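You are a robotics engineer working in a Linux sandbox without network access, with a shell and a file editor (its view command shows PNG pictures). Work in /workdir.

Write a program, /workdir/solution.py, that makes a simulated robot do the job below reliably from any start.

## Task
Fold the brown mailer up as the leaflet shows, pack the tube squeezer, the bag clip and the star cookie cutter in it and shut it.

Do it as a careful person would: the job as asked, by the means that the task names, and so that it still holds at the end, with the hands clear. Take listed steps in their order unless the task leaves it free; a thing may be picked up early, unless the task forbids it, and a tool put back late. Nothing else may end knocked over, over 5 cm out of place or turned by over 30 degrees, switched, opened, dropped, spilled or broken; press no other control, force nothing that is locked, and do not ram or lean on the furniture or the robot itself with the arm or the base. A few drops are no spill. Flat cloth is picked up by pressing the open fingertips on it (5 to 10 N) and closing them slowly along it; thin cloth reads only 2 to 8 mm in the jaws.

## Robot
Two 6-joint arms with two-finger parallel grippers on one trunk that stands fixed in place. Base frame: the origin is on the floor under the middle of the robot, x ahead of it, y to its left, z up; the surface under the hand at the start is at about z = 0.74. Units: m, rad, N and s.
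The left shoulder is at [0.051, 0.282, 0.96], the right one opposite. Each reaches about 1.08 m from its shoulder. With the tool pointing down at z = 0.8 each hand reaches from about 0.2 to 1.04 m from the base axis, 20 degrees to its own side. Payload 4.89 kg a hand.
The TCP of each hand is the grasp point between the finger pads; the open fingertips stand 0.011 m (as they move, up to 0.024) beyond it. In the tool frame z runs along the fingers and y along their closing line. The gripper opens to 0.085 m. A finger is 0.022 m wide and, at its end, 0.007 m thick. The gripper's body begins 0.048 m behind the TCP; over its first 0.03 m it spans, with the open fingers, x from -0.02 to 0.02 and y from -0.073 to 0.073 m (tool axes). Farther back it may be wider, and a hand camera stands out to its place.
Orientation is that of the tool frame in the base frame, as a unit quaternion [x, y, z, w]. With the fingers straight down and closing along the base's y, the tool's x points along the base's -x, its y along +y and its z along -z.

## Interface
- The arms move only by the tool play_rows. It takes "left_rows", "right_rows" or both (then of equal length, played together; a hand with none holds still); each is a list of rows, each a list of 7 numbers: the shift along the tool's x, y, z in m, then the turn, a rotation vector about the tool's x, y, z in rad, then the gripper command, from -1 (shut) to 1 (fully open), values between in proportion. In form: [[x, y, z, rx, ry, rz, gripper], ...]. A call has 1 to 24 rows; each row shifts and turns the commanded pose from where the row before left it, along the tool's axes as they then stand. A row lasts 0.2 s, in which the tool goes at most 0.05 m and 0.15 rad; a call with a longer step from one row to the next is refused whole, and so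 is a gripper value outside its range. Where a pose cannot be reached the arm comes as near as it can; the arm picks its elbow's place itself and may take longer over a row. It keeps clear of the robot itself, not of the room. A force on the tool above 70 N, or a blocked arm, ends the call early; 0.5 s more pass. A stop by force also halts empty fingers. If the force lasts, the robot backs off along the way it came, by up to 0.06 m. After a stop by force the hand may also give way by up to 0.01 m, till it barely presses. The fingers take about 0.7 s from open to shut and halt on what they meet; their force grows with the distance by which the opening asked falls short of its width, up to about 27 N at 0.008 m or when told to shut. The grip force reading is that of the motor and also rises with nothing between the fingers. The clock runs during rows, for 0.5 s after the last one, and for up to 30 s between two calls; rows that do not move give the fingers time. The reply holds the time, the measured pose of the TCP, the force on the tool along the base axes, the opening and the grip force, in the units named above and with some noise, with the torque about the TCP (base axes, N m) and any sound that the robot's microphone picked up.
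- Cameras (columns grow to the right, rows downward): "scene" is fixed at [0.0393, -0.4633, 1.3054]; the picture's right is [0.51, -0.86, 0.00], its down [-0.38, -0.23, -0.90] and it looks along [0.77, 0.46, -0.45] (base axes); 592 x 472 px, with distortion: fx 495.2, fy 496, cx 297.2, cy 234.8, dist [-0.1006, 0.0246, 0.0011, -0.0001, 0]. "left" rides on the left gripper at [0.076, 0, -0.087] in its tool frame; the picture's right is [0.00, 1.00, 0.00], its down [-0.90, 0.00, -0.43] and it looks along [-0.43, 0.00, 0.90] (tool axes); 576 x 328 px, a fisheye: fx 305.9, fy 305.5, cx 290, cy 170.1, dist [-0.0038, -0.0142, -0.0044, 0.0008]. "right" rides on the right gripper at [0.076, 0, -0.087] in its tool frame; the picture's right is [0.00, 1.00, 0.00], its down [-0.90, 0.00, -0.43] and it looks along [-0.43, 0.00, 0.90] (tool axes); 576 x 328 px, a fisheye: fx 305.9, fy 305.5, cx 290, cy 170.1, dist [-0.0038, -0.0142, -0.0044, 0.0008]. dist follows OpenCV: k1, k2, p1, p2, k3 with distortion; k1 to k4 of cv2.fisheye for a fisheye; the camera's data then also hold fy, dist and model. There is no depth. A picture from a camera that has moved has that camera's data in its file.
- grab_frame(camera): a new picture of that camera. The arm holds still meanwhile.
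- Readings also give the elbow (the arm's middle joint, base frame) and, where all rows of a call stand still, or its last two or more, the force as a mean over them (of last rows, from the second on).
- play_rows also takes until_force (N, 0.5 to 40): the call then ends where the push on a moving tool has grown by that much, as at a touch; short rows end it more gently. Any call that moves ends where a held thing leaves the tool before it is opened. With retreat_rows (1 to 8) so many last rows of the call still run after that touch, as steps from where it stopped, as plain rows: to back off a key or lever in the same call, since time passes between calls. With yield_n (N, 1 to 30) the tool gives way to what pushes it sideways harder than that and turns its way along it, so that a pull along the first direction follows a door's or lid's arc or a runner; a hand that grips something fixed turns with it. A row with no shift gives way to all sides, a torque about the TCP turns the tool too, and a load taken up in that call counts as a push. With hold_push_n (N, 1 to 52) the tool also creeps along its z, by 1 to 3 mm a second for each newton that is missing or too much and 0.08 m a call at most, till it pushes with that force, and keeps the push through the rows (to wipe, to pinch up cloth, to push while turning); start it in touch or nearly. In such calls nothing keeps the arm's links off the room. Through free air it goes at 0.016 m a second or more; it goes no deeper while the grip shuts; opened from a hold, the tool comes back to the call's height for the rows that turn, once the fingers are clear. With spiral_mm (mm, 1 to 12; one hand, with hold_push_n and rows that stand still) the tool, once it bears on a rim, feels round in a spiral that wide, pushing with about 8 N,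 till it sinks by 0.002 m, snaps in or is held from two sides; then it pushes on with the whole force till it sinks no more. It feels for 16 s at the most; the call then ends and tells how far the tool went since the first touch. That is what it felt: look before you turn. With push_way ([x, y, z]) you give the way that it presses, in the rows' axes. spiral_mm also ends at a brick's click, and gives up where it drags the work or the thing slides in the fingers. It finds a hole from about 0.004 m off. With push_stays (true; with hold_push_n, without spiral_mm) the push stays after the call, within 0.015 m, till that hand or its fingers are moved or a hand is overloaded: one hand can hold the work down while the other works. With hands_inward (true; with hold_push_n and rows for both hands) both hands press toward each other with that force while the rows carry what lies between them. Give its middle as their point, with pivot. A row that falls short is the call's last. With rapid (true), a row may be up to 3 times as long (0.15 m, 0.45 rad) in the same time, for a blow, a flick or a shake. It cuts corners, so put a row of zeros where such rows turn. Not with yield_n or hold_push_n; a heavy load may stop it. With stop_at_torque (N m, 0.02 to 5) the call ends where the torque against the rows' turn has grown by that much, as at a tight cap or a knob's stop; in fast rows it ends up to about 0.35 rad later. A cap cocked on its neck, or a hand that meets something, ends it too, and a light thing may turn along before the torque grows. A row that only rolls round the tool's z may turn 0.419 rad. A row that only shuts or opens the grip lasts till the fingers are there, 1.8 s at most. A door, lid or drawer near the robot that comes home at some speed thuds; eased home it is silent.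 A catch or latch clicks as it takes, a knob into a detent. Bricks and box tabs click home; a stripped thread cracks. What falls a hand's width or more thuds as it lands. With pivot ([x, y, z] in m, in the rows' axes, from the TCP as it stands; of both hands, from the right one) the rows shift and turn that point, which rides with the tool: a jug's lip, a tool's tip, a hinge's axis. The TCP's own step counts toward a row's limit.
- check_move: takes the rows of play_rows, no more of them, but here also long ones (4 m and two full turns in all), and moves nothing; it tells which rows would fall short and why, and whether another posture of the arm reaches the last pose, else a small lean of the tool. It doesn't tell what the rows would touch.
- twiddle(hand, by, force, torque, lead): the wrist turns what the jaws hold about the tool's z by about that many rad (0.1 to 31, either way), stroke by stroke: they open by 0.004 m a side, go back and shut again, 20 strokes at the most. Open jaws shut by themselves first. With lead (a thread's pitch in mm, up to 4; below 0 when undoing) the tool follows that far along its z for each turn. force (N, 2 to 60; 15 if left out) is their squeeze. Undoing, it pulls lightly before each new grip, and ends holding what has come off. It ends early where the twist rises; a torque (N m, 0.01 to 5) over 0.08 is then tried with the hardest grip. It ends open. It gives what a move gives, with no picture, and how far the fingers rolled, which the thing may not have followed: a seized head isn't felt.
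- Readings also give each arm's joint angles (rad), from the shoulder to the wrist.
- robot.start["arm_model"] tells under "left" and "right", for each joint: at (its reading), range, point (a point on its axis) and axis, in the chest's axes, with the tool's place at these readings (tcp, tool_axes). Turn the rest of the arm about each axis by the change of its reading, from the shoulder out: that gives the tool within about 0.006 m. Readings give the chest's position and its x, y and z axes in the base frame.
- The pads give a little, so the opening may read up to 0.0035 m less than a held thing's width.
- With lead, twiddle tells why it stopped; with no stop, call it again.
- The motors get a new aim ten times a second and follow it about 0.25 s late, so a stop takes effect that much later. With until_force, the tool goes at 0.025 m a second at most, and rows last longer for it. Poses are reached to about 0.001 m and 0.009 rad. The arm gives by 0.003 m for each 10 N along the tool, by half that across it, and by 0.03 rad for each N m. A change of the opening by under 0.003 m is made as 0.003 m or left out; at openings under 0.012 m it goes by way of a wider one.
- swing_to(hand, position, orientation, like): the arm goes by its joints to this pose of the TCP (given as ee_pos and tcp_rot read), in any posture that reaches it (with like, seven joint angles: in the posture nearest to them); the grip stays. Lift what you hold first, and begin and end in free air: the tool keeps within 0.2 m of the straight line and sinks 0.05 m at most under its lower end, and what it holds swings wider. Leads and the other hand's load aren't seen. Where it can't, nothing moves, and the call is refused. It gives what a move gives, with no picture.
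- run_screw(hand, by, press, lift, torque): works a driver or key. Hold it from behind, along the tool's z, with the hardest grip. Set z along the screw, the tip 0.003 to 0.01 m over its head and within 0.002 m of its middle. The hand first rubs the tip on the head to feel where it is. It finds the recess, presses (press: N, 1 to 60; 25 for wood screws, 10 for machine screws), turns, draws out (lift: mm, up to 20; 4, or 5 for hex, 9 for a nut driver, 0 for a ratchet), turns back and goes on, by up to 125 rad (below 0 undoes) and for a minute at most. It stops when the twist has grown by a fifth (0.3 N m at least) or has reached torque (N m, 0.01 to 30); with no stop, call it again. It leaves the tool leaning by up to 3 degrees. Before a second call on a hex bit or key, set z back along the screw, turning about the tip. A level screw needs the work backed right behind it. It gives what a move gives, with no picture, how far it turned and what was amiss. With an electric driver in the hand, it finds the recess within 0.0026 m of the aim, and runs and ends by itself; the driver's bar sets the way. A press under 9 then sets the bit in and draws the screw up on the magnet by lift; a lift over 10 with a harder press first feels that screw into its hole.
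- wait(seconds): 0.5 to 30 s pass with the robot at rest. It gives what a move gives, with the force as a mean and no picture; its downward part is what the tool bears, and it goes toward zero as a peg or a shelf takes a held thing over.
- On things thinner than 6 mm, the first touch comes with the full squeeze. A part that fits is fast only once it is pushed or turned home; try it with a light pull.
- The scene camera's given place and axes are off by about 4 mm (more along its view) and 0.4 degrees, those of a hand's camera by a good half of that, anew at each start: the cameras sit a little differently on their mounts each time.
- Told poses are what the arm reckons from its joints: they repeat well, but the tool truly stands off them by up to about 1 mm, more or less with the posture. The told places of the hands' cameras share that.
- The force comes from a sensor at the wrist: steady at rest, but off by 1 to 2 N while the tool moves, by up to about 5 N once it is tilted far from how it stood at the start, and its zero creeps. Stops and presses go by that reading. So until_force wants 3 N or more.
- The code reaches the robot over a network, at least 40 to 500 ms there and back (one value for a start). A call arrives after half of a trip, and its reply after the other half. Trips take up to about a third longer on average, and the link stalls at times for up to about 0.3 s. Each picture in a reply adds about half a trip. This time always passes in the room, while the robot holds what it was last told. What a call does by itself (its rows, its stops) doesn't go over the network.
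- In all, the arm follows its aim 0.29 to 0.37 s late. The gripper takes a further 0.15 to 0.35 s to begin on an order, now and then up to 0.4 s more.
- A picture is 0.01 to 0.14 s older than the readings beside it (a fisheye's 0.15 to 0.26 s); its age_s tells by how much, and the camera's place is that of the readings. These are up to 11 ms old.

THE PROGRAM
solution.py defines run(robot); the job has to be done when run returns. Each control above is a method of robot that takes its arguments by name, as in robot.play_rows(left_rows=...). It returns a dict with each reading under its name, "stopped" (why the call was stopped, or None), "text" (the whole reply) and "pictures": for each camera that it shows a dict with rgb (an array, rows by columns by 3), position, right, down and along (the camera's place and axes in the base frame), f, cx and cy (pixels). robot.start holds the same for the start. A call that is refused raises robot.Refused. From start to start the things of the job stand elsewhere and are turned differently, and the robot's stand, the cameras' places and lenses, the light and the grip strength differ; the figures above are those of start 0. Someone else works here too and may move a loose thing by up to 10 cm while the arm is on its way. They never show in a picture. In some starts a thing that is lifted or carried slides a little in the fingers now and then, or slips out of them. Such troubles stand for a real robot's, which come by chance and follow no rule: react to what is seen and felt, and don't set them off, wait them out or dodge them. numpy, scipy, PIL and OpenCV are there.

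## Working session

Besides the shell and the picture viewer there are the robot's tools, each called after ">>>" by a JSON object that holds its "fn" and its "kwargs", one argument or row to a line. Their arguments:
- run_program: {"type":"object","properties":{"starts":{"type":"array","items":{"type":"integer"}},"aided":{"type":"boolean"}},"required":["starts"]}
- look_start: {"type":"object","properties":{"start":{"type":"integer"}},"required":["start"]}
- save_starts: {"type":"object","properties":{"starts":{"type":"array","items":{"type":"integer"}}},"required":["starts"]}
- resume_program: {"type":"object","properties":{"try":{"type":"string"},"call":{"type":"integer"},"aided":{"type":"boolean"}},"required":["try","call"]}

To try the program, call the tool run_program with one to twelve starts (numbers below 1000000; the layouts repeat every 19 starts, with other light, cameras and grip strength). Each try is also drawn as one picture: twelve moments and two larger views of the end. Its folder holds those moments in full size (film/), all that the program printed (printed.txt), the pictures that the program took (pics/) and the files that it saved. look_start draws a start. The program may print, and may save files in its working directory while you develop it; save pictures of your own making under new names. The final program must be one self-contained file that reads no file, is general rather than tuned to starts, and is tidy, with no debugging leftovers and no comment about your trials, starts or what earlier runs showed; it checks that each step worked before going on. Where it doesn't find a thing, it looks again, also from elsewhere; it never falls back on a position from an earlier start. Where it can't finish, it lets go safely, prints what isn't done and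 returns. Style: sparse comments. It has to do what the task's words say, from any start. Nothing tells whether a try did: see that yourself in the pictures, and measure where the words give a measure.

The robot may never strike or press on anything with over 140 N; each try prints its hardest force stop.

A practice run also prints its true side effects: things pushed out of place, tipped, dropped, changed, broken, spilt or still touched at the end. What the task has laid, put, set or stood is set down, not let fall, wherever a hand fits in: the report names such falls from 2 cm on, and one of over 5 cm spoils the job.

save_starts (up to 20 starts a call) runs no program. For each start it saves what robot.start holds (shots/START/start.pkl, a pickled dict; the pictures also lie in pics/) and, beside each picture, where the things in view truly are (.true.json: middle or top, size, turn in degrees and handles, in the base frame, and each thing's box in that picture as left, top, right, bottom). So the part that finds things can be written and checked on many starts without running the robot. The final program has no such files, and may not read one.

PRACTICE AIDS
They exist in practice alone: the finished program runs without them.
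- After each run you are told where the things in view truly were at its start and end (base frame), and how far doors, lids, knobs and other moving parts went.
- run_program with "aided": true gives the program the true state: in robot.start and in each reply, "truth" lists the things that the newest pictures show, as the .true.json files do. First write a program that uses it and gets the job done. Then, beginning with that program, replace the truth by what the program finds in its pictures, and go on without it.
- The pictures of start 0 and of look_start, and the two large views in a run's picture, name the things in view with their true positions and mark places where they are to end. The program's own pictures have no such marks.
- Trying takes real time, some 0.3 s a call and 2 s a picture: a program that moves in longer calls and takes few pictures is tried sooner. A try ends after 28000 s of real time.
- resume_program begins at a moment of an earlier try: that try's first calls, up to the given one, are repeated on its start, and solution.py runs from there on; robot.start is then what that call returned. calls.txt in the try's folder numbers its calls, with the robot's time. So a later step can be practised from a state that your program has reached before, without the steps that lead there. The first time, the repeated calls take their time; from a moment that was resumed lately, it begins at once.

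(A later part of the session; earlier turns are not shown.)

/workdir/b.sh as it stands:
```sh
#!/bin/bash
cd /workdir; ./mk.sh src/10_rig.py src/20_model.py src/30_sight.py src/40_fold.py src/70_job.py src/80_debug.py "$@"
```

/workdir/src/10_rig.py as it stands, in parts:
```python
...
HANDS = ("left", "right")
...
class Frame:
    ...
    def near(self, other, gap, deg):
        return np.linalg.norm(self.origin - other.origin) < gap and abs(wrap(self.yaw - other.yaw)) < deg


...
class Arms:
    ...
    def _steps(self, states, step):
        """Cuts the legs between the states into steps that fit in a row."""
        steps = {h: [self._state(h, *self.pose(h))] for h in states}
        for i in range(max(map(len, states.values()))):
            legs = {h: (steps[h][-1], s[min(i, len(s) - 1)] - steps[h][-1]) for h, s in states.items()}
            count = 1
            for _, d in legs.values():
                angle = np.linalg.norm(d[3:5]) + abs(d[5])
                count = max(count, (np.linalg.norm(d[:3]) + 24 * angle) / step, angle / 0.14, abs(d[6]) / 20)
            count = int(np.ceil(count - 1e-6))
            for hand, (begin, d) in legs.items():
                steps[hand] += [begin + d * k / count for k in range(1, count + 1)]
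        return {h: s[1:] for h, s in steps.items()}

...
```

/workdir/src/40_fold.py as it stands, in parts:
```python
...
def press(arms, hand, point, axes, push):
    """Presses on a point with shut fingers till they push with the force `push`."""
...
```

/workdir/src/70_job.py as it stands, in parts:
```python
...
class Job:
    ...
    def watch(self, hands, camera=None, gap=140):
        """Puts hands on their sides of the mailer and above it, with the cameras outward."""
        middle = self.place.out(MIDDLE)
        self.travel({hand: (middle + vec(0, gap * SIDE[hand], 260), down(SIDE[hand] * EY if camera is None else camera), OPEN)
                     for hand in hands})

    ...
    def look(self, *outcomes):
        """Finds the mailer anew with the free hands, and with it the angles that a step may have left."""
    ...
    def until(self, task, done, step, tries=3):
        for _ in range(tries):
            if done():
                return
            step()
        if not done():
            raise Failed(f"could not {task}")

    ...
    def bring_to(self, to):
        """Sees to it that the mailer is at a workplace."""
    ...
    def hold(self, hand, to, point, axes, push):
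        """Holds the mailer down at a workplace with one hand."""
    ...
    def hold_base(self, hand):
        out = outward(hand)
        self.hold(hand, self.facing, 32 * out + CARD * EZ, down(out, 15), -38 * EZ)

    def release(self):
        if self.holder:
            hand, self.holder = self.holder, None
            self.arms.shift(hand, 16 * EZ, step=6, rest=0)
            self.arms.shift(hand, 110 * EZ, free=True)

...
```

```bash
cd /workdir && cat src/70_job.py
```

```text
MIDDLE = vec(0, 46, 0)
DRAG_SPOTS = [vec(s * x, y, 0) for s in (1, -1) for x, y in (
    (190, 0), (125, 0), (110, -80), (110, 80), (106, 172), (45, 240), (45, -83), (50, 165), (60, 0))]
SURVEY = (500, 260, 18), (620, 200, 0)
SLOTS = {SQUEEZER: (8, 50), CLIP: (-20, -57), STAR: (-7, -7)}


class Job:
    def __init__(self, robot):
        self.arms = Arms(robot)
        self.edge = 560
        self.mounts = {hand: np.zeros(6) for hand in HANDS}
        self.place, self.things = None, {}
        self.angles, self.loose = dict.fromkeys(PANELS, 0.0), set()
        self.holder = self.carrier = None

    # Looking

    def travel(self, poses, frame=ROOM, height=190):
        """Takes the hands up, across and down to poses in `frame`."""
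        arms, paths = self.arms, {}
        arms.frame = frame
        for hand, (point, axes, width) in poses.items():
            now, *rest = arms.pose(hand)
            paths[hand] = [(vec(*now[:2], max(now[2], height)), *rest),
                           (vec(*point[:2], max(point[2], height)), axes, width), (point, axes, width)]
        if why := arms.move(paths, free=True):
            raise Failed(f"a hand met something on its way ({why})")

    def view(self, hand):
        arms = self.arms
        picture = arms.robot.grab_frame(camera=hand)["pictures"][hand]
        return View(hand, picture, arms.bulk(hand, False) + arms.bulk(OTHER[hand], True), self.edge)

    def watch(self, hands, camera=None, gap=140):
        """Puts hands on their sides of the mailer and above it, with the cameras outward."""
        middle = self.place.out(MIDDLE)
        self.travel({hand: (middle + vec(0, gap * SIDE[hand], 260), down(SIDE[hand] * EY if camera is None else camera), OPEN)
                     for hand in hands})

    def survey(self, shift=0):
        """Views of the whole table."""
        self.release()
        views = []
        for x, y, lean in SURVEY:
            self.travel({h: (vec(x - shift, (y + 2 * shift) * SIDE[h], 430), down(-EX, -lean), OPEN) for h in HANDS})
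            views += [self.view(hand) for hand in HANDS]
        return views

    def fit_mailer(self, views, place, changes, **options):
        angles = {**self.angles, **changes}
        names = sorted(self.loose | set(changes))

        def model(numbers):
            solids = mailer_solids({**angles, **dict(zip(names, numbers[3:]))})
            return [Frame(*numbers[:3]).out(solid) for solid in solids], self.mounts

        guess = *place.origin[:2], place.yaw, *(angles[name] for name in names)
        doubt = 30, 30, 10, *(20 if name in changes else 6 for name in names)
        numbers, miss = fit(views, MAILER, model, guess, doubt, **options)
        return miss, Frame(*numbers[:3]), {name: deg for name, deg in zip(names, numbers[3:])}

    def locate(self, views, outcomes, anywhere):
        """Fits the mailer to the views, starting from the likeliest of the outcomes (each a set of angles)."""
        fits = []
        for changes in outcomes:
            place = self.place
            if anywhere:
                near = place.origin if place else vec(self.edge + 150, 0, 0)
                place = search(views, MAILER, mailer_solids({**self.angles, **changes}), near, 6, range(0, 360, 6))
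            fits.append((self.fit_mailer(views, place, changes, pitches=(4,)), changes))
        (_, place, angles), changes = min(fits, key=lambda f: f[0][0])
        miss, place, angles = self.fit_mailer(views, place, {name: angles[name] for name in changes})
        if miss < 0.13:
            self.place = place
            self.angles.update(angles)
            self.loose |= set(changes)
        return miss < 0.13

    def look(self, *outcomes):
        """Finds the mailer anew with the free hands, and with it the angles that a step may have left."""
        for attempt in range(4):
            hands = [hand for hand in HANDS if hand != self.holder]
            if attempt % 2:
                views = self.survey(25 * (attempt - 1))
            else:
                self.watch(hands)
                views = [self.view(hand) for hand in hands]
            found = self.locate(views, outcomes or [{}], False) or self.locate(views, outcomes or [{}], True)
            if found and attempt % 2 == 0:
                self.arms.frame = self.place
                return views
        raise Failed("the mailer cannot be made out")

    def calibrate(self):
        """Works out how the cameras sit on the hands, from views of the flat blank with the hands turned three ways."""
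        solids = mailer_solids({})

        def model(numbers):
            return [Frame(*numbers[:3]).out(solid) for solid in solids], dict(zip(HANDS, numbers[3:].reshape(2, 6)))

        for _ in range(3):
            views = self.look()
            self.watch(HANDS, -EX, 120)
            views += [self.view(hand) for hand in HANDS]
            for hand in HANDS:
                middle = self.place.out(MIDDLE) + 260 * EZ
                self.travel({hand: (middle + 50 * SIDE[hand] * EY, down(-SIDE[hand] * EY), OPEN),
                             OTHER[hand]: (middle - 300 * SIDE[hand] * EY, down(-EX), OPEN)})
                views.append(self.view(hand))
            guess = *self.place.origin[:2], self.place.yaw, *np.zeros(12)
            numbers, miss = fit(views, MAILER, model, guess, (30, 30, 10, *[2, 2, 2, 0.25, 0.25, 0.25] * 2), (2, 1))
            if miss < 0.06 and np.abs(numbers[3:]).max() < 10:
                self.place, self.mounts = Frame(*numbers[:3]), model(numbers)[1]
                return
        raise Failed("the cameras' views of the blank do not agree")

    def spot(self, thing, views, low=0):
        """Finds a thing in the views; tells whether it was there."""
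        solids = thing_solids(thing, low)
        near = self.things[thing].origin if thing in self.things else vec(self.edge + 150, 0, 0)
        place = search(views, thing, solids, near, 4, range(0, REPEAT[thing], 12))
        numbers, miss = fit(views, thing, lambda n: ([Frame(*n).out(solid) for solid in solids], self.mounts),
                            (*place.origin[:2], place.yaw), (30, 30, 30))
        if miss < 0.6:
            self.things[thing] = Frame(*numbers)
        return miss < 0.6

    def seek(self, thing, views=None):
        for shift in (0, 50, -30):
            if self.spot(thing, views or self.survey(shift)):
                return
            views = None
        raise Failed(f"the {thing} cannot be found")

    def take_stock(self):
        for shift in (0, 50, -30):
            views = self.survey(shift)
            self.edge = table_edge(views)
            views = [View(v.hand, v.picture, v.balls, self.edge) for v in views]
            if self.locate(views, [{}], True):
                break
        else:
            raise Failed("the mailer cannot be found")
        for thing in THINGS:
            self.seek(thing, views)
        self.across = Frame(max(self.edge + 150, 540), 100, 0)
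        self.facing = Frame(max(self.edge + 110, 490), 120, -90)

    def until(self, task, done, step, tries=3):
        for _ in range(tries):
            if done():
                return
            step()
        if not done():
            raise Failed(f"could not {task}")

    # Handling the things

    def grip_place(self, thing):
        """The thing's frame, turned to the grip that keeps the fingers off the others and the camera toward the robot."""
        place = self.things[thing]
        others = [(other, p) for other, p in self.things.items() if other != thing]

        def worth(grip):
            tips = grip.out([(0, s * (WIDTH[thing] / 2 + 15), 0) for s in (1, -1)])
            gaps = [np.linalg.norm(np.maximum(np.abs(p.into(tip)[:2]) - vec(LENGTH[other], WIDTH[other]) / 2, 0))
                    for other, p in others for tip in tips]
            return min(18, *gaps) - abs(grip.yaw) / 20

        grips = [Frame(*place.origin[:2], place.yaw + deg) for deg in range(0, 360, 36 if thing == STAR else 180)]
        grip = max((g for g in grips if abs(g.yaw) < 110), key=worth)
        return grip, worth(grip)

    def inside(self, thing):
        return self.angles["front"] > 45 and (np.abs(self.place.into(self.things[thing].origin)[:2]) < (86, 50)).all()

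    def grasp(self, thing, height):
        """Takes a thing, looking at it from close by first. Returns the hand."""
        arms, axes, wide = self.arms, down(-EX), WIDTH[thing] + 22
        for _ in range(8):
            grip, low = self.grip_place(thing)[0], CARD * self.inside(thing)
            hand = "left" if grip.origin[1] > self.facing.origin[1] - 60 else "right"
            self.make_room(OTHER[hand], grip.origin)
            self.travel({hand: (110 * EZ, axes, wide)}, grip, height)
            if not self.spot(thing, [self.view(hand)], low):
                self.seek(thing)
                continue
            arms.frame = self.grip_place(thing)[0]
            if not arms.frame.near(grip, 25, 180):
                continue
            arms.move({hand: [(80 * EZ, axes, wide), (28 * EZ, axes, wide)]}, step=25, rest=0)
            if not arms.move({hand: ((4 + low) * EZ, axes, wide)}, step=5, rest=1, until_force=8):
                tight = WIDTH[thing] - 14
                sink = finger_length(tight) - finger_length(WIDTH[thing])
                arms.move({hand: ((4 + low - sink) * EZ, axes, tight)}, rest=4)
                if arms.opening(hand) > tight + 4:
                    self.carrier = hand
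                    return hand
            arms.shift(hand, 0 * EZ, wide, rest=3)
        raise Failed(f"could not grip the {thing}")

    def make_room(self, hand, point):
        """Moves an idle hand up and aside if it is near a point."""
        self.arms.frame = ROOM
        tip = self.arms.pose(hand)[0]
        if (tip[1] - point[1]) * SIDE[hand] < 260:
            self.travel({hand: (vec(min(tip[0], 650), point[1] + 300 * SIDE[hand], 260), down(-EX), OPEN)})

    def bring(self, thing, hand, path, to, low):
        """Carries the thing in the hand through points to the frame `to` and sets it down; tells whether it stayed in."""
        arms, axes = self.arms, down(-EX)
        arms.frame = to
        point, first, tight = arms.pose(hand)
        points = [to.into(p) for p in path]
        legs = [(vec(*point[:2], points[0][2]), first, tight)] + [(p, axes, tight) for p in points]
        for leg in (legs[:1], legs[1:], [((18 + low) * EZ, axes, tight)]):
            stopped = arms.move({hand: leg}, step=25, rest=1)
            if stopped or arms.opening(hand) < tight + 4:
                break
        held = arms.opening(hand) > tight + 4
        self.set_down(low, WIDTH[thing] + 12)
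        self.things[thing] = Frame(*to.out(arms.tip(hand))[:2], to.yaw)
        arms.shift(hand, 90 * EZ, step=25, free=True)
        return held

    def set_down(self, low, width):
        hand, self.carrier = self.carrier, None
        point, axes, tight = self.arms.pose(hand)
        if self.arms.opening(hand) > tight + 4:
            self.arms.move({hand: (vec(*point[:2], low + 1.5), axes, tight)}, step=2.5, rest=1, until_force=4)
        self.arms.shift(hand, 0 * EZ, width, rest=3)

    def in_the_way(self, thing):
        x, y, _ = self.things[thing].origin
        blank = self.place.out(np.vstack(mailer_solids({})))
        swept = np.vstack([blank + way - self.place.out(MIDDLE) for way in self.course()])
        gap = -cv2.pointPolygonTest(cv2.convexHull(swept[:, :2].astype("f4")), (x, y), True)
        return gap < LENGTH[thing] / 2 + 5 or -190 < y < 465

    def park(self, thing):
        hand = self.grasp(thing, 110)
        others = [p.origin for other, p in self.things.items() if other != thing]
        ys = (520, 600) if hand == "left" else (-330, -440)
        spots = [vec(self.edge + x, y, 0) for y in ys for x in (80, 200)]
        spot = max(spots, key=lambda s: min(110, *(np.linalg.norm(s - other) for other in others)))
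        self.bring(thing, hand, [spot + 36 * EZ], Frame(*spot[:2], 0), 0)
        self.check(thing, hand)

    def check(self, thing, hand, low=0):
        """Looks at where a thing lies now, from the hand that has just left it."""
        if not self.spot(thing, [self.view(hand)], low):
            self.seek(thing)

    def clear_table(self):
        def blocking():
            return [thing for thing in THINGS if self.in_the_way(thing)]

        self.until("clear the table", lambda: not blocking(),
                   lambda: self.park(max(blocking(), key=lambda thing: self.grip_place(thing)[1] // 6)), 7)

    # Placing and holding the mailer

    def course(self):
        """The way of the blank's middle to the workplace, keeping away from the back of the table."""
        now, to = self.place.out(MIDDLE), self.across.out(MIDDLE)
        return [now, vec(min(now[0], to[0]), to[1], 0), to]

    def drag(self):
        """Slides and turns the flat blank toward the workplace under two fingers."""
        arms, now, course = self.arms, self.place, self.course()
        spin = np.clip(1.08 * wrap(self.across.yaw - now.yaw), -65, 65)
        way = [(point, 0) for point in course] + [(course[-1], deg) for deg in np.linspace(0, spin, 7)[1:]]
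        tracks = [np.array([point + turn(EZ, now.yaw + deg) @ (spot - MIDDLE) for point, deg in way]) for spot in DRAG_SPOTS]
        tracks = [t for t in tracks if t[:, 0].min() > self.edge + 20 and t[:, 0].max() < min(self.edge + 400, 900)]
        pair = max(((a, b) for a in tracks for b in tracks), key=lambda p: (p[0] - p[1])[:, 1].min())

        def poses(index, z):
            return {hand: [(track[i] + z * EZ, turn(EZ, way[i][1] - spin / 2) @ down(-EX), 0) for i in index]
                    for hand, track in zip(HANDS, pair)}

        self.travel({hand: path[0] for hand, path in poses([0], 12).items()}, height=100)
        arms.move(poses([0], -3), step=4)
        arms.move(poses(range(1, len(way)), -3), step=14)
        arms.move(poses([-1], 40), step=15, rest=0)
        self.place = Frame(*(course[-1] - turn(EZ, now.yaw + spin) @ MIDDLE)[:2], now.yaw + spin)
        self.look()

    def lay_across(self):
        def step():
            self.clear_table()
            self.look()
            self.drag()

        self.until("slide the blank into place", lambda: self.place.near(self.across, 25, 6), step, 9)

    def slide(self, to):
        self.release()
        self.make_room("left", self.place.origin)
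        self.arms.frame = self.place
        carry(self.arms, to)
        self.place = self.arms.frame
        self.look()

    def bring_to(self, to):
        """Sees to it that the mailer is at a workplace."""
        if not self.place.near(to, 40, 10):
            self.release()
            if self.angles["front"] < 60:
                self.lay_across()
            else:
                self.until("slide the tray into place", lambda: self.place.near(to, 20, 6), lambda: self.slide(to))

    def hold(self, hand, to, point, axes, push):
        """Holds the mailer down at a workplace with one hand."""
        self.bring_to(to)
        if self.holder != hand:
            if self.holder:
                self.release()
                self.look()
            self.arms.frame, self.holder = self.place, hand
            if not press(self.arms, hand, point, axes, push):
                raise Failed("could not hold the mailer down")
        self.arms.frame = self.place

    def hold_base(self, hand):
        out = outward(hand)
        self.hold(hand, self.facing, 32 * out + CARD * EZ, down(out, 15), -38 * EZ)

    def release(self):
        if self.holder:
            hand, self.holder = self.holder, None
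            self.arms.shift(hand, 16 * EZ, step=6, rest=0)
            self.arms.shift(hand, 110 * EZ, free=True)

    # Folding

    def fold_front(self):
        def step():
            self.hold("left", self.across, vec(0, 28, CARD), down(EY, 20), -42 * EZ)
            raise_front(self.arms)
            self.release()
            self.look(*({"front": deg, "left front ear": ear, "right front ear": ear}
                        for deg, ear in ((85, -10), (45, 0), (5, 0))))

        self.until("raise the front wall", lambda: self.angles["front"] > 72, step, 4)

    def fold_back(self):
        arms, angles = self.arms, self.angles

        def step():
            self.hold("right", self.across, vec(0, -24, CARD), down(-EY, 4), -34 * EZ)
            if angles["back"] + angles["lid"] < 22:
                lift_lid(arms)
                self.look({"back": 29, "lid": 13}, {"back": 0, "lid": 3})
            else:
                before = {name: angles[name] for name in ("back", "lid")}
                raise_back(arms, angles["back"], angles["lid"])
                self.release()
                self.look({"back": 80, "lid": -45, "left back ear": -13, "right back ear": -13}, before)

        self.until("raise the back wall", lambda: angles["back"] > 68, step, 6)

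    def fold_ears(self, hand):
        ears = {1: f"{hand} back ear", -1: f"{hand} front ear"}

        def step():
            self.hold_base(OTHER[hand])
            before = {name: self.angles[name] for name in ears.values()}
            for end, name in ears.items():
                if before[name] < 60:
                    turn_ear(self.arms, hand, end)
            square = dict.fromkeys(before, 90)
            self.look(square, *({**square, name: deg} for name, deg in before.items()), before)

        self.until(f"turn the {hand} ears in", lambda: min(self.angles[name] for name in ears.values()) > 60, step)
        for name in ears.values():
            self.fix({name: 90})

    def fix(self, angles):
        self.angles.update(angles)
        self.loose -= set(angles)

    def fold_side(self, hand):
        arms, angles = self.arms, self.angles
        names = [f"{hand} {part}" for part in ("outer", "top", "inner")]
        outer, top, inner = names

        def state(*degrees):
            return dict(zip(names, degrees))

        def step():
            self.hold_base(OTHER[hand])
            if angles[outer] < 30 or angles[top] + angles[inner] < 40:
                for end, wall in ((-1, "front"), (1, "back")):
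                    if angles[wall] < 84 and angles[outer] < 30:
                        stroke_ear(arms, hand, end)
                arms.shift(hand, 140 * outward(hand), rest=0)
                raise_side(arms, hand)
                self.look(state(50, 18, 42), state(20, 5, 25), state(0, 0, 8))
            else:
                clicked = roll_side(arms, hand, angles[outer], angles[top] + angles[inner])
                self.look(state(90, 84, 96), state(50, 33, 70))
                if clicked and angles[outer] > 80:
                    self.fix({**state(89.6, 84, 96), "front": 89, "back": 89})

        self.until(f"lock the {hand} side wall", lambda: angles[outer] > 80 and outer not in self.loose, step, 7)

    def fold_wing(self, hand):
        name = f"{hand} wing"

        def step():
            self.hold_base(OTHER[hand])
            fold_wing(self.arms, hand, self.angles["back"] + self.angles["lid"])
            self.look({name: 97}, {name: 60}, {name: 10})

        self.until(f"fold the {hand} wing", lambda: self.angles[name] > 89, step)

    def fold(self):
        self.take_stock()
        self.clear_table()
        self.lay_across()
        self.calibrate()
        self.fold_front()
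        self.fold_back()
        for hand in ("right", "left"):
            self.fold_ears(hand)
        for hand in ("left", "right"):
            self.fold_side(hand)
        for hand in ("right", "left"):
            self.fold_wing(hand)
        self.release()

    # Packing and shutting

    def corners(self, thing):
        return self.place.into(self.things[thing].out(np.vstack(thing_solids(thing, 0))))

    def stowed(self, thing):
        """Whether a thing lies in the tray, clear of the ways of the wings and the flap."""
        corners = self.corners(thing)
        return np.abs(corners[:, 0]).max() < 73 and -43 < corners[:, 1].min() and corners[:, 1].max() < 54

    def put_in(self, thing):
        self.look()
        self.bring_to(self.facing)
        hand = self.grasp(thing, 190)
        x, y = SLOTS[thing][0], 3.5
        path = [(x, y, 88)]
        if not self.inside(thing):
            out = outward(hand)[0]
            far = np.linalg.norm(self.things[thing].origin - self.place.origin) > 240
            path = [(190 * out, -14, 36 if far else 88), (150 * out, -14, 88), (x, -14, 88), (x, y, 76)]
        to = Frame(*self.place.out((x, y, 0))[:2], self.place.yaw + 90)
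        self.bring(thing, hand, self.place.out(path), to, CARD)
        self.check(thing, hand, CARD)
        return hand

    def push_aside(self, thing):
        arms, side = self.arms, np.sign(SLOTS[thing][1])
        hand = "right" if side > 0 else "left"
        corners = self.corners(thing)
        y = corners[:, 1].mean()
        start, end = side * ((side * corners[:, 0]).min() - 16), SLOTS[thing][1] - side * (WIDTH[thing] / 2 + 7.5)
        self.make_room(OTHER[hand], self.place.origin)
        self.travel({hand: (vec(start, y, 30), down(-EY), 0)}, self.place, 100)
        if not arms.move({hand: (vec(start, y, 7), down(-EY), 0)}, step=5, rest=0, until_force=6):
            arms.move({hand: [(vec(x, y, 7), down(-EY), 0) for x in (end, end - 6 * side)]}, step=5, rest=0)
        arms.move({hand: [(vec(end - 6 * side, y, 70), down(-EY), 0), (vec(end / 2, y, 110), down(-EY), 60)]}, free=True)
        self.check(thing, hand, CARD)

    def pack(self, thing):
        def done():
            return self.stowed(thing) and (thing == STAR or abs(self.corners(thing)[:, 0].mean() - SLOTS[thing][1]) < 6)

        def step():
            if self.stowed(thing):
                self.push_aside(thing)
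            else:
                self.put_in(thing)

        self.until(f"pack the {thing}", done, step, 7)

    def shut(self):
        arms, angles = self.arms, self.angles

        def step():
            self.hold("right", self.facing, vec(99.5, 0, 65), down(EX, 20), vec(-5, 0, -36))
            slope = angles["back"] + angles["lid"]
            if angles["flap"] < 45:
                fold_flap(arms, slope, angles["flap"])
                self.look({"flap": 65}, {"flap": 10})
                return
            if slope < 150:
                lower_lid(arms, slope, angles["flap"])
            self.look({"lid": 90, "flap": 90}, {"lid": 65, "flap": 100}, {"lid": 25, "flap": 70})
            if angles["lid"] > 58:
                press(arms, "left", vec(0, -28, 65), down(-EX), -10 * EZ)
                arms.wait(4)
                arms.shift("left", 40 * EZ, step=10, rest=0)
                self.release()
                self.look({"lid": 91, "flap": 89}, {"lid": 65, "flap": 100}, {"lid": 25, "flap": 70})

        self.look()
        self.until("shut the lid", lambda: angles["lid"] > 86 and not self.holder, step, 6)

    def let_go(self):
        if self.carrier:
            self.set_down(0, OPEN)
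        self.release()
        for hand in HANDS:
            point, axes, width = self.arms.pose(hand)
            self.arms.move({hand: [(point, axes, max(width, 24)), (vec(*point[:2], max(point[2], 230)), axes, max(width, 24))]})


def run(robot):
    job = Job(robot)
    steps = [("fold the mailer", job.fold), *((f"pack the {t}", lambda t=t: job.pack(t)) for t in THINGS),
             ("shut the mailer", job.shut)]
    try:
        while steps:
            steps[0][1]()
            steps.pop(0)
    except (Failed, robot.Refused) as reason:
        print(f"Stopped: {reason}. Not done: {', '.join(name for name, _ in steps)}.")
        job.let_go()
```

```bash
cd /workdir && cat src/80_debug.py; cat w/pr.sh; ls runs | tail -8; ls w
```

```text
# ---- debug layer (not in the final program) ----
import pickle, sys, time, traceback
np.set_printoptions(precision=1, suppress=True, linewidth=220)
TRUE, SHOWN, NOW, CALLS = {}, {}, [0], [0]
_LOG = open('log.txt', 'w', buffering=1)
def log(*a): print(*a, file=_LOG)
_N = {'front wall': 'front', 'back wall': 'back', 'lid': 'lid', 'tuck flap': 'flap'}
for _h in HANDS:
    _N.update({f'{_h} {a}': f'{_h} {b}' for a, b in (('front ear', 'front ear'), ('back ear', 'back ear'), ('lid wing', 'wing'), ('outer wall', 'outer'), ('wall top', 'top'), ('inner wall', 'inner'))})
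def _short(n): return ''.join(w[0] for w in n.split()) if ' ' in n else n
def _note(r):
    for t in r.get('truth', []):
        n = t['name'].replace('brown mailer ', ''); TRUE[_N.get(n, n)] = dict(t, at=NOW[0])
def _true(n):
    t = TRUE.get(n); return t and Frame(1000 * t['centre'][0], 1000 * t['centre'][1], t['yaw'])
def _who():
    f, o = sys._getframe(2), []
    while f and len(o) < 2:
        n = f.f_code.co_name
        if n not in ('move', 'shift', 'wait', 'take', '_move', 'until', '<lambda>', 'step', 'w'): o.append(n if o else f'{n}:{f.f_lineno}')
        f = f.f_back
    return '<'.join(o)
class _Robot:
    def __init__(s, r): s.r = r; s.start = r.start; s.Refused = r.Refused; _note(r.start); s.aided = 'truth' in r.start
    def __getattr__(s, n):
        def call(**k):
            CALLS[0] += 1; r = getattr(s.r, n)(**k); NOW[0] = r.get('time_s', NOW[0]); _note(r)
            if n != 'grab_frame':
                ex = [l[:170] for l in r['text'].split('\n') if l and not l.startswith(('time_s', 'left_', 'right_', 'chest', 'left joints', 'right joints', 'head pan', 'picture', 'camera'))]
                if ex: log('  NOTE', CALLS[0], ex)
            return r
        return call
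_move0 = Arms.move
def _move(a, paths, **k):
    why = _move0(a, paths, **k); o = f"{CALLS[0]} {NOW[0]:.0f}s {_who()}"
    for h in paths: o += f" {h[0]}{a.tip(h)} F{a.force(h).round().astype(int)} w{a.opening(h):.0f}"
    for n in PANELS:
        v = TRUE.get(n, {}).get('now')
        if v is not None and abs(v - SHOWN.get(n, 0)) > 1.5: SHOWN[n] = v; o += f" {_short(n)}={v:.0f}"
    for n in (MAILER, *THINGS):
        f = _true(n)
        if f and (n not in SHOWN or not f.near(SHOWN[n], 1.3, 1.5)): SHOWN[n] = f; o += f" {n.split()[-1]}@{f.origin[0]:.0f},{f.origin[1]:.0f},{f.yaw:.0f}"
    log(o); return why
Arms.move = _move
def _wrap(name, after):
    f = getattr(Job, name)
    def w(j, *a, **k):
        r = f(j, *a, **k); after(j, r, *a, **k); return r
    setattr(Job, name, w)
_K = [0]
def _dump(j, views, tag, **k):
    _K[0] += 1
    pickle.dump(dict(views=[(v.hand, v.picture, v.balls, v.edge) for v in views], true=dict(TRUE), now=NOW[0], mounts=j.mounts, **k), open(f'v{_K[0]:03d}_{tag}.pkl', 'wb')); return f'v{_K[0]:03d}'
def _err(f, n):
    t = _true(n)
    return f"err{t.into(f.origin)[:2]}{wrap(f.yaw - t.yaw, REPEAT.get(n, 360) if n != STAR else 36):.1f}" if t else ''
_fm, _MISS = Job.fit_mailer, []
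def _fit_mailer(j, *a, **k):
    r = _fm(j, *a, **k); _MISS.append(round(float(r[0]), 3)); return r
Job.fit_mailer = _fit_mailer
_loc = Job.locate
def _locate(j, views, outcomes, anywhere):
    tag = _dump(j, views, 'box', outcomes=outcomes, place=j.place and (*j.place.origin[:2], j.place.yaw), angles=dict(j.angles), loose=set(j.loose))
    _MISS.clear(); t0 = time.process_time(); ok = _loc(j, views, outcomes, anywhere)
    o = f"LOOK {CALLS[0]} {tag} {'ok' if ok else 'BAD'}{' any' * anywhere} miss{_MISS} cpu{time.process_time() - t0:.1f}"
    if j.place: o += f" at{j.place.origin[:2]}{j.place.yaw:.1f} {_err(j.place, MAILER)}"
    for n in sorted(j.loose): o += f" {_short(n)}={j.angles[n]:.0f}" + (f"/{TRUE[n]['now']:.0f}" + '?' * (TRUE[n]['at'] != NOW[0]) if n in TRUE else '')
    log(o)
    if j.arms.robot.aided and not anywhere: j.arms.robot.grab_frame(camera='scene')
    _save(j); return ok
Job.locate = _locate
def _save(j):
    d = {k: v for k, v in j.__dict__.items() if k != 'arms'}
    fr = lambda v: ('F', *v.origin[:2], v.yaw) if isinstance(v, Frame) else {k: fr(x) for k, x in v.items()} if isinstance(v, dict) else v.tolist() if isinstance(v, np.ndarray) else float(v) if isinstance(v, np.floating) else v
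    with open('states.txt', 'a') as f: print(CALLS[0], repr(fr(d)).replace('np.float64', '').replace('np.float32', ''), file=f)
def _spot(j, ok, thing, views, low=0):
    tag = _dump(j, views, 'thing', thing=thing, low=low); f = j.things.get(thing)
    log(f"SPOT {CALLS[0]} {tag} {thing} {'ok' if ok else 'BAD'}" + (f" at{f.origin[:2]}{f.yaw:.0f} {_err(f, thing)}" if f else '')); _save(j)
_wrap('spot', _spot)
_wrap('calibrate', lambda j, r: log('CAL', j.mounts, _err(j.place, MAILER)))
_wrap('take_stock', lambda j, r: log('EDGE', j.edge))
_fit0 = fit
def fit(views, what, model, guess, doubt, *a, **k):
    r = _fit0(views, what, model, guess, doubt, *a, **k)
    if len(guess) == 15 and len(views) == 6: _dump(type('J', (), {'mounts': None}), views, 'cal', guess=guess); log('  calmiss', round(float(r[1]), 3))
    elif what != MAILER: log('  miss', round(float(r[1]), 2))
    return r
_run = run
def _restore(j, d):
    fr = lambda v: Frame(*v[1:]) if isinstance(v, tuple) and v[0] == 'F' else {k: fr(x) for k, x in v.items()} if isinstance(v, dict) else np.array(v) if isinstance(v, list) else v
    j.__dict__.update(fr(d))
    if j.holder:
        p, R = j.arms.goal[j.holder]; j.arms.goal[j.holder] = p - 12 * EZ, R
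def run(robot):
    r = _Robot(robot)
    try:
        if 'RESUME' in globals():
            CALLS[0] = RESUME[0]; j = Job(r); _restore(j, RESUME[1]); r.grab_frame(camera='scene')
            try: RESUME[2](j)
            except Failed as e: print('Failed', e); j.let_go()
        else: _run(r)
    except Exception: traceback.print_exc(file=_LOG); print(traceback.format_exc()[-600:])
    print('end', CALLS[0], NOW[0])
#!/bin/bash
d=$(ls -d /workdir/runs/* | tail -1); echo $d; date; head -${1:-200} $d/printed.txt | cut -c1-220
025_start4
026_start4
027_start4
028_start4
029_start4
030_start4
031_start4
032_start4
a.png
b.png
base.py
cam.py
col.py
m0.png
m12.png
m18.png
m6.png
mock.py
mos.py
pr.sh
t1.py
t2.py
tab.py
```

```bash
cd /workdir && ./b.sh
```

```text
built
```

>>> {"fn": "run_program", "kwargs": {
  "starts": [4],
  "aided": true
}}

```text
start 4: the program ran to its end; ended at 171 s after 90 calls; force stops 0; side effects: none; picture: runs/033_start4/film.png
truly, at the start (base frame, m): brown mailer middle [0.616, -0.037, 0.741], turned -101.0 degrees; tube squeezer middle [0.724, -0.266, 0.748], turned 28.0 degrees; brown mailer inside top [0.62, -0.038, 0.743], turned -101.0 degrees; bag clip middle [0.76, 0.167, 0.748], turned 44.0 degrees; star cookie cutter middle [0.602, 0.307, 0.748], turned 109.0 degrees; brown mailer right inner wall middle [0.58, -0.228, 0.741], turned to -0.0 degrees (shut 90.0, open 0.0); brown mailer right wall top middle [0.586, -0.194, 0.741], turned to -0.0 degrees (shut 90.0, open 0.0); brown mailer right front ear middle [0.515, -0.133, 0.741], turned to -0.0 degrees (shut 90.0, open 0.0); brown mailer right outer wall middle [0.593, -0.16, 0.741], turned to -0.0 degrees (shut 90.0, open 0.0); brown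 mailer left inner wall middle [0.653, 0.153, 0.741], turned to -0.0 degrees (shut 90.0, open 0.0); brown mailer right back ear middle [0.675, -0.163, 0.741], turned to 0.0 degrees (shut 90.0, open 0.0); brown mailer left wall top middle [0.647, 0.119, 0.741], turned to -0.0 degrees (shut 90.0, open 0.0); brown mailer left front ear middle [0.558, 0.088, 0.741], turned to -0.0 degrees (shut 90.0, open 0.0); brown mailer left outer wall middle [0.64, 0.085, 0.741], turned to -0.0 degrees (shut 90.0, open 0.0); brown mailer front wall middle [0.535, -0.022, 0.741], turned to 0.0 degrees (shut 90.0, open 0.0); brown mailer left back ear middle [0.718, 0.058, 0.741], turned to 0.0 degrees (shut 90.0, open 0.0)
truly, at the end (base frame, m): brown mailer middle [0.606, 0.107, 0.742], turned -2.0 degrees; tube squeezer middle [0.541, -0.331, 0.748], turned 0.0 degrees; brown mailer inside top [0.606, 0.111, 0.743], turned -2.0 degrees; bag clip middle [0.537, 0.519, 0.748], turned 0.0 degrees; star cookie cutter middle [0.661, 0.517, 0.748], turned 107.0 degrees; brown mailer back wall middle [0.609, 0.19, 0.742], turned to 0.0 degrees (shut 90.0, open 0.0); brown mailer lid middle [0.611, 0.271, 0.742], turned to -0.0 degrees (shut 90.0, open 0.0); brown mailer left back ear middle [0.496, 0.192, 0.742], turned to 0.1 degrees (shut 90.0, open 0.0); brown mailer right back ear middle [0.721, 0.185, 0.742], turned to 0.1 degrees (shut 90.0, open 0.0); brown mailer left outer wall middle [0.481, 0.111, 0.742], turned to 0.0 degrees (shut 90.0, open 0.0); brown mailer front wall middle [0.603, 0.024, 0.741], turned to 0.0 degrees (shut 90.0, open 0.0); brown mailer right outer wall middle [0.731, 0.103, 0.742], turned to 0.0 degrees (shut 90.0, open 0.0); brown mailer left lid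 wing middle [0.506, 0.275, 0.742], turned to 0.1 degrees (shut 90.0, open 0.0); brown mailer right lid wing middle [0.716, 0.268, 0.742], turned to 0.2 degrees (shut 90.0, open 0.0); brown mailer left wall top middle [0.446, 0.112, 0.742], turned to 0.0 degrees (shut 90.0, open 0.0); brown mailer right wall top middle [0.766, 0.102, 0.742], turned to -0.3 degrees (shut 90.0, open 0.0)
truly, parts that move: brown mailer right inner wall turns from 90 (shut) to 0 (open) degrees: -0 at the start, -0 to 0.4 on the way, 0.3 at the end; brown mailer right wall top turns from 90 (shut) to 0 (open) degrees: -0 at the start, -0.3 to -0 on the way, -0.3 at the end; brown mailer right front ear turns from 90 (shut) to 0 (open) degrees: -0 at the start, -0.1 to 0.1 on the way, -0 at the end; brown mailer right outer wall turns from 90 (shut) to 0 (open) degrees: -0 at the start, -0 to -0 on the way, 0 at the end; brown mailer left inner wall turns from 90 (shut) to 0 (open) degrees: -0 at the start, -0 to -0 on the way, 0 at the end; brown mailer right back ear turns from 90 (shut) to 0 (open) degrees: 0 at the start, 0 to 0.1 on the way, 0.1 at the end; brown mailer left wall top turns from 90 (shut) to 0 (open) degrees: -0 at the start, -0 to -0 on the way, 0 at the end; brown mailer left front ear turns from 90 (shut) to 0 (open) degrees: -0 at the start, -0 to 0.1 on the way, 0.1 at the end
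Stopped: could not hold the mailer down. Not done: fold the mailer, pack the tube squeezer, pack the bag clip, pack the star cookie cutter, shut the mailer.
end 90 170.8
```

```bash
cd /workdir; cat runs/033_start4/log.txt | cut -c1-200
```

```text
1 3s travel:700<survey l[500.2 259.4 429.6] F[-1  0  1] w85 r[ 499.9 -260.2  430. ] F[-1  0  0] w85 mailer@616,-37,-101 squeezer@724,-266,28 clip@760,167,44 cutter@602,307,109
4 6s travel:700<survey l[619.8 200.5 430. ] F[ 0 -1  1] w85 r[ 619.7 -199.3  430.1] F[0 0 0] w85
LOOK 6 v001 ok any miss[0.061, 0.031] cpu1.0 at[613.2 -38.8]-100.9 err[ 2.3 -2.4]0.1
  miss 0.18
SPOT 6 v002 tube squeezer ok at[ 721.  -266.9]28 err[-3.1  0.6]0.1
  miss 0.17
SPOT 6 v003 bag clip ok at[758.  167.2]44 err[-1.3  1.5]0.0
  miss 0.11
SPOT 6 v004 star cookie cutter ok at[595.7 305.1]2 err[0.3 6.6]0.6
EDGE 458.0
7 12s travel:700<grasp r[ -0.6  -2.6 110.7] F[0 0 0] w56
  miss 0.09
SPOT 8 v005 tube squeezer ok at[ 721.9 -266.7]28 err[-2.2  0.4]0.0
9 14s grasp:865<park r[ 0.1  0.  27.9] F[0 0 0] w56
10 16s grasp:866<park r[0.3 0.1 4.2] F[0 0 0] w56
11 19s grasp:869<park r[ 0.4 -0.2  4. ] F[0 0 0] w34
12 20s bring:891<park r[183.8  63.6  36.8] F[ 0  0 -1] w34
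13 23s bring:891<park r[ 0.5 -0.7 36.1] F[0 0 0] w34 squeezer@540,-331,0
14 24s bring:891<park r[ 0.  -0.6 18.8] F[-1  0  0] w34
  NOTE 15 ["stopped in row 8 (right hand): the force on the tool changed by as much as was asked; the commanded pose now lies on the row's line, as far along as the tool got"]
15 27s set_down:904<bring r[ 0.8 -0.7  3.3] F[-1  0  0] w34
16 29s set_down:905<bring r[ 0.8 -0.8  1.9] F[0 0 0] w46
17 31s bring:897<park r[ 0.1 -0.4 92. ] F[-1  0  0] w46
  miss 0.12
SPOT 18 v006 tube squeezer ok at[ 538.2 -330.3]0 err[-2.8  0.7]0.5
19 35s travel:700<grasp l[  0.6  -0.2 110.4] F[-1 -1  0] w42
  miss 0.09
SPOT 20 v007 bag clip ok at[759.9 167.4]44 err[0.2 0.4]-0.3
21 37s grasp:865<park l[-0.1 -0.1 27.9] F[0 0 1] w42
22 39s grasp:866<park l[-0.5 -0.2  4.2] F[-1  0  0] w42
23 42s grasp:869<park l[-0.4 -0.2  4. ] F[0 0 0] w18
24 43s bring:891<park l[ 221.6 -353.    36.3] F[ 0  0 -1] w18
25 48s bring:891<park l[-1.8 -1.7 35.4] F[-1 -2 -1] w18 clip@537,518,0
26 49s bring:891<park l[-1.7 -1.4 17.2] F[-1 -1  0] w18
  NOTE 27 ["stopped in row 7 (left hand): the force on the tool changed by as much as was asked; the commanded pose now lies on the row's line, as far along as the tool got"]
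27 51s set_down:904<bring l[-1.6 -1.5  4.1] F[ 0 -2  1] w18
28 53s set_down:905<bring l[-1.3 -1.5  4. ] F[ 0 -1  1] w32
29 55s bring:897<park l[-1.5 -1.3 94. ] F[-1  0 -1] w32
  miss 0.1
SPOT 30 v008 bag clip ok at[536.4 519.5]0 err[-0.6  0.5]0.4
31 59s travel:700<grasp l[  1.4   0.4 109.7] F[ 0 -1  0] w70
  miss 0.07
SPOT 32 v009 star cookie cutter ok at[597.6 306.6]1 err[1.1 4.3]-0.1
33 61s grasp:865<park l[-0.3  0.1 27.8] F[ 0 -1  1] w70
34 63s grasp:866<park l[-0.   0.1  4.2] F[-1  0  0] w70
35 65s grasp:869<park l[0.3 0.2 3.9] F[ 0 -1 -1] w48 cutter@602,304,108
36 66s bring:891<park l[ -60.9 -213.5   38. ] F[ 0  0 -1] w48 cutter@601,303,108
37 69s bring:891<park l[-0.5 -0.  38.7] F[-1  0 -1] w48 cutter@661,517,107
38 70s bring:891<park l[-0.7  0.2 20.6] F[-1  0  0] w48
39 73s set_down:904<bring l[-0.5  0.3  3.4] F[0 0 0] w48
40 75s set_down:905<bring l[-0.4  0.2  2.1] F[ 0 -1  1] w60
41 77s bring:897<park l[-0.7  0.2 91.7] F[ 0 -1  0] w60
  miss 0.08
SPOT 42 v010 star cookie cutter ok at[657.3 517. ]-1 err[1.1 3.5]-0.5
43 82s travel:700<watch l[660.2  92.4 261. ] F[ 0 -1  0] w85 r[ 659.  -187.7  260. ] F[ 0  1 -1] w85
LOOK 45 v011 ok miss[0.065, 0.043] cpu0.1 at[616.1 -36.5]-100.9 err[-0.5  0. ]0.1
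47 88s travel:700<drag l[804.6  35.3  11.4] F[-1  0  0] w0 r[ 580.5 -223.1   11.9] F[0 0 0] w0
48 90s drag:956<lay_across l[804.7  35.4   2.3] F[-3  1  9] w0 r[ 580.6 -223.2    2.3] F[-4 -1 13] w0
50 99s drag:957<lay_across l[596.6 309.3  -0.5] F[3 0 7] w0 r[736.3  -4.7   2.2] F[-4 -3 13] w0 mailer@634,138,-55
51 100s drag:958<lay_across l[595.4 309.   39.5] F[-1  0  0] w0 r[736.4  -4.1  39.4] F[ 0  0 -1] w0
52 106s travel:700<watch l[606.9 284.3 259.5] F[-1  0 -1] w85 r[609.3   5.8 258.7] F[0 0 0] w85
LOOK 54 v012 ok miss[0.177, 0.037] cpu0.2 at[633.8 139.2]-54.9 err[-1.1  0.5]0.1
56 109s travel:700<watch l[671.1 305.3 260. ] F[0 0 0] w85 r[670.5  25.5 260.1] F[0 0 0] w85
LOOK 58 v013 ok miss[0.034, 0.033] cpu0.1 at[633.7 139.6]-55.0 err[-1.4  0.7]0.0
60 115s travel:700<drag l[804.2 313.8  11.2] F[ 0 -1  0] w0 r[631.5   3.8  12.5] F[0 0 0] w0
61 117s drag:956<lay_across l[804.7 313.8   2.2] F[-3  0  9] w0 r[631.3   3.6   2.4] F[-3 -1 11] w0
63 124s drag:957<lay_across l[551.2 335.1   2.3] F[ 6  0 13] w0 r[727.5  28.7   2.1] F[-5 -2 12] w0 mailer@606,107,-2
64 126s drag:958<lay_across l[547.6 334.7  39.2] F[-1 -1 -1] w0 r[728.2  28.8  39.9] F[-1  0 -1] w0
65 131s travel:700<watch l[606.8 285.3 259. ] F[-1  0 -1] w85 r[608.5   5.3 259.4] F[0 0 0] w85
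LOOK 67 v014 ok miss[0.038, 0.039] cpu0.1 at[605.1 108. ]-2.1 err[-0.9  1. ]-0.1
69 134s travel:700<watch l[607.  293.5 260.2] F[ 0 -1 -1] w85 r[606.5  13.8 260.7] F[ 0  0 -1] w85
LOOK 71 v015 ok miss[0.038, 0.038] cpu0.1 at[605.  107.9]-2.0 err[-1.   0.9]-0.0
73 139s travel:700<watch l[606.6 274.  260.3] F[-1  0 -1] w85 r[606.9  34.3 259.1] F[0 0 0] w85
76 144s travel:700<calibrate l[606.3 204.3 260.6] F[0 0 0] w85 r[ 606.  -145.7  260. ] F[-1  0  0] w85
78 148s travel:700<calibrate r[607.3 103.7 260.6] F[0 0 0] w85 l[606.5 453.6 259.2] F[ 0 -1  0] w85
  calmiss 0.014
CAL {'left': array([ 0.1,  0.7,  2.5, -0.3,  0.2,  0. ]), 'right': array([-0.2,  1.6, -2.7, -0.2, -0. ,  0.2])} err[0.4 1. ]0.0
  NOTE 80 ['left hand out of reach, approached as far as the arm can: row 14 (row 14: the arm would meet the other arm; short by 0.016 m and 0.07 rad)']
80 154s press:427<hold l[-0.7 42.9 99.1] F[0 0 0] w0
81 156s press:429<hold l[-1.2 42.6 85.7] F[0 0 0] w0
82 158s press:434<hold l[-1.3 42.8 82.1] F[-1  0  1] w0
83 160s press:434<hold l[-1.2 42.7 78.1] F[0 0 1] w0
84 161s press:434<hold l[-1.4 42.9 74.5] F[-1  1  0] w0
85 163s press:434<hold l[-2.1 42.4 70.1] F[0 0 0] w0
86 165s press:434<hold l[-2.2 42.3 66.1] F[-1  0  0] w0
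87 166s release:1006<let_go l[-2.  42.5 82. ] F[ 0  0 -1] w0
  NOTE 88 ['left hand out of reach, approached as far as the arm can: row 1 (row 1: the arm would meet the other arm; short by 0.02 m and 0.0 rad)']
88 167s release:1007<let_go l[-2.2 42.7 98.4] F[ 0  0 -1] w0
  NOTE 89 ['left hand out of reach, approached as far as the arm can: row 3 (row 3: the arm would meet the other arm; short by 0.033 m and 0.0 rad)']
89 169s let_go:1186<run l[-2.1 42.6 99.1] F[ 0 -1 -1] w24
90 171s let_go:1186<run r[  1.   -4.1 260.5] F[0 0 0] w85
```

```bash
cd /workdir && python3 - <<'E'
import re
s=open('src/70_job.py').read()
old=s[s.index("    def hold(self, hand, to, point, axes, push):"):s.index("    def hold_base(")]
new='''    def hold(self, hand, to, point, axes, push):
        """Holds the mailer down at a workplace with one hand."""
        def step():
            if self.holder:
                self.release()
                self.look()
            self.bring_to(to)
            self.watch(HANDS)
            self.arms.frame, self.holder, meant = self.place, hand, self.place
            firm = press(self.arms, hand, point, axes, push)
            self.look()
            if not (firm and self.place.near(meant, 6, 4)):
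                self.release()

        self.until("hold the mailer down", lambda: self.holder == hand and self.place.near(to, 45, 12), step)
        self.arms.frame = self.place

'''
s=s.replace(old,new)
open('src/70_job.py','w').write(s)
s=open('src/10_rig.py').read()
print(s.count('count = int(np.ceil(count - 1e-6))'))
E
./b.sh
```

```text
1
built
```

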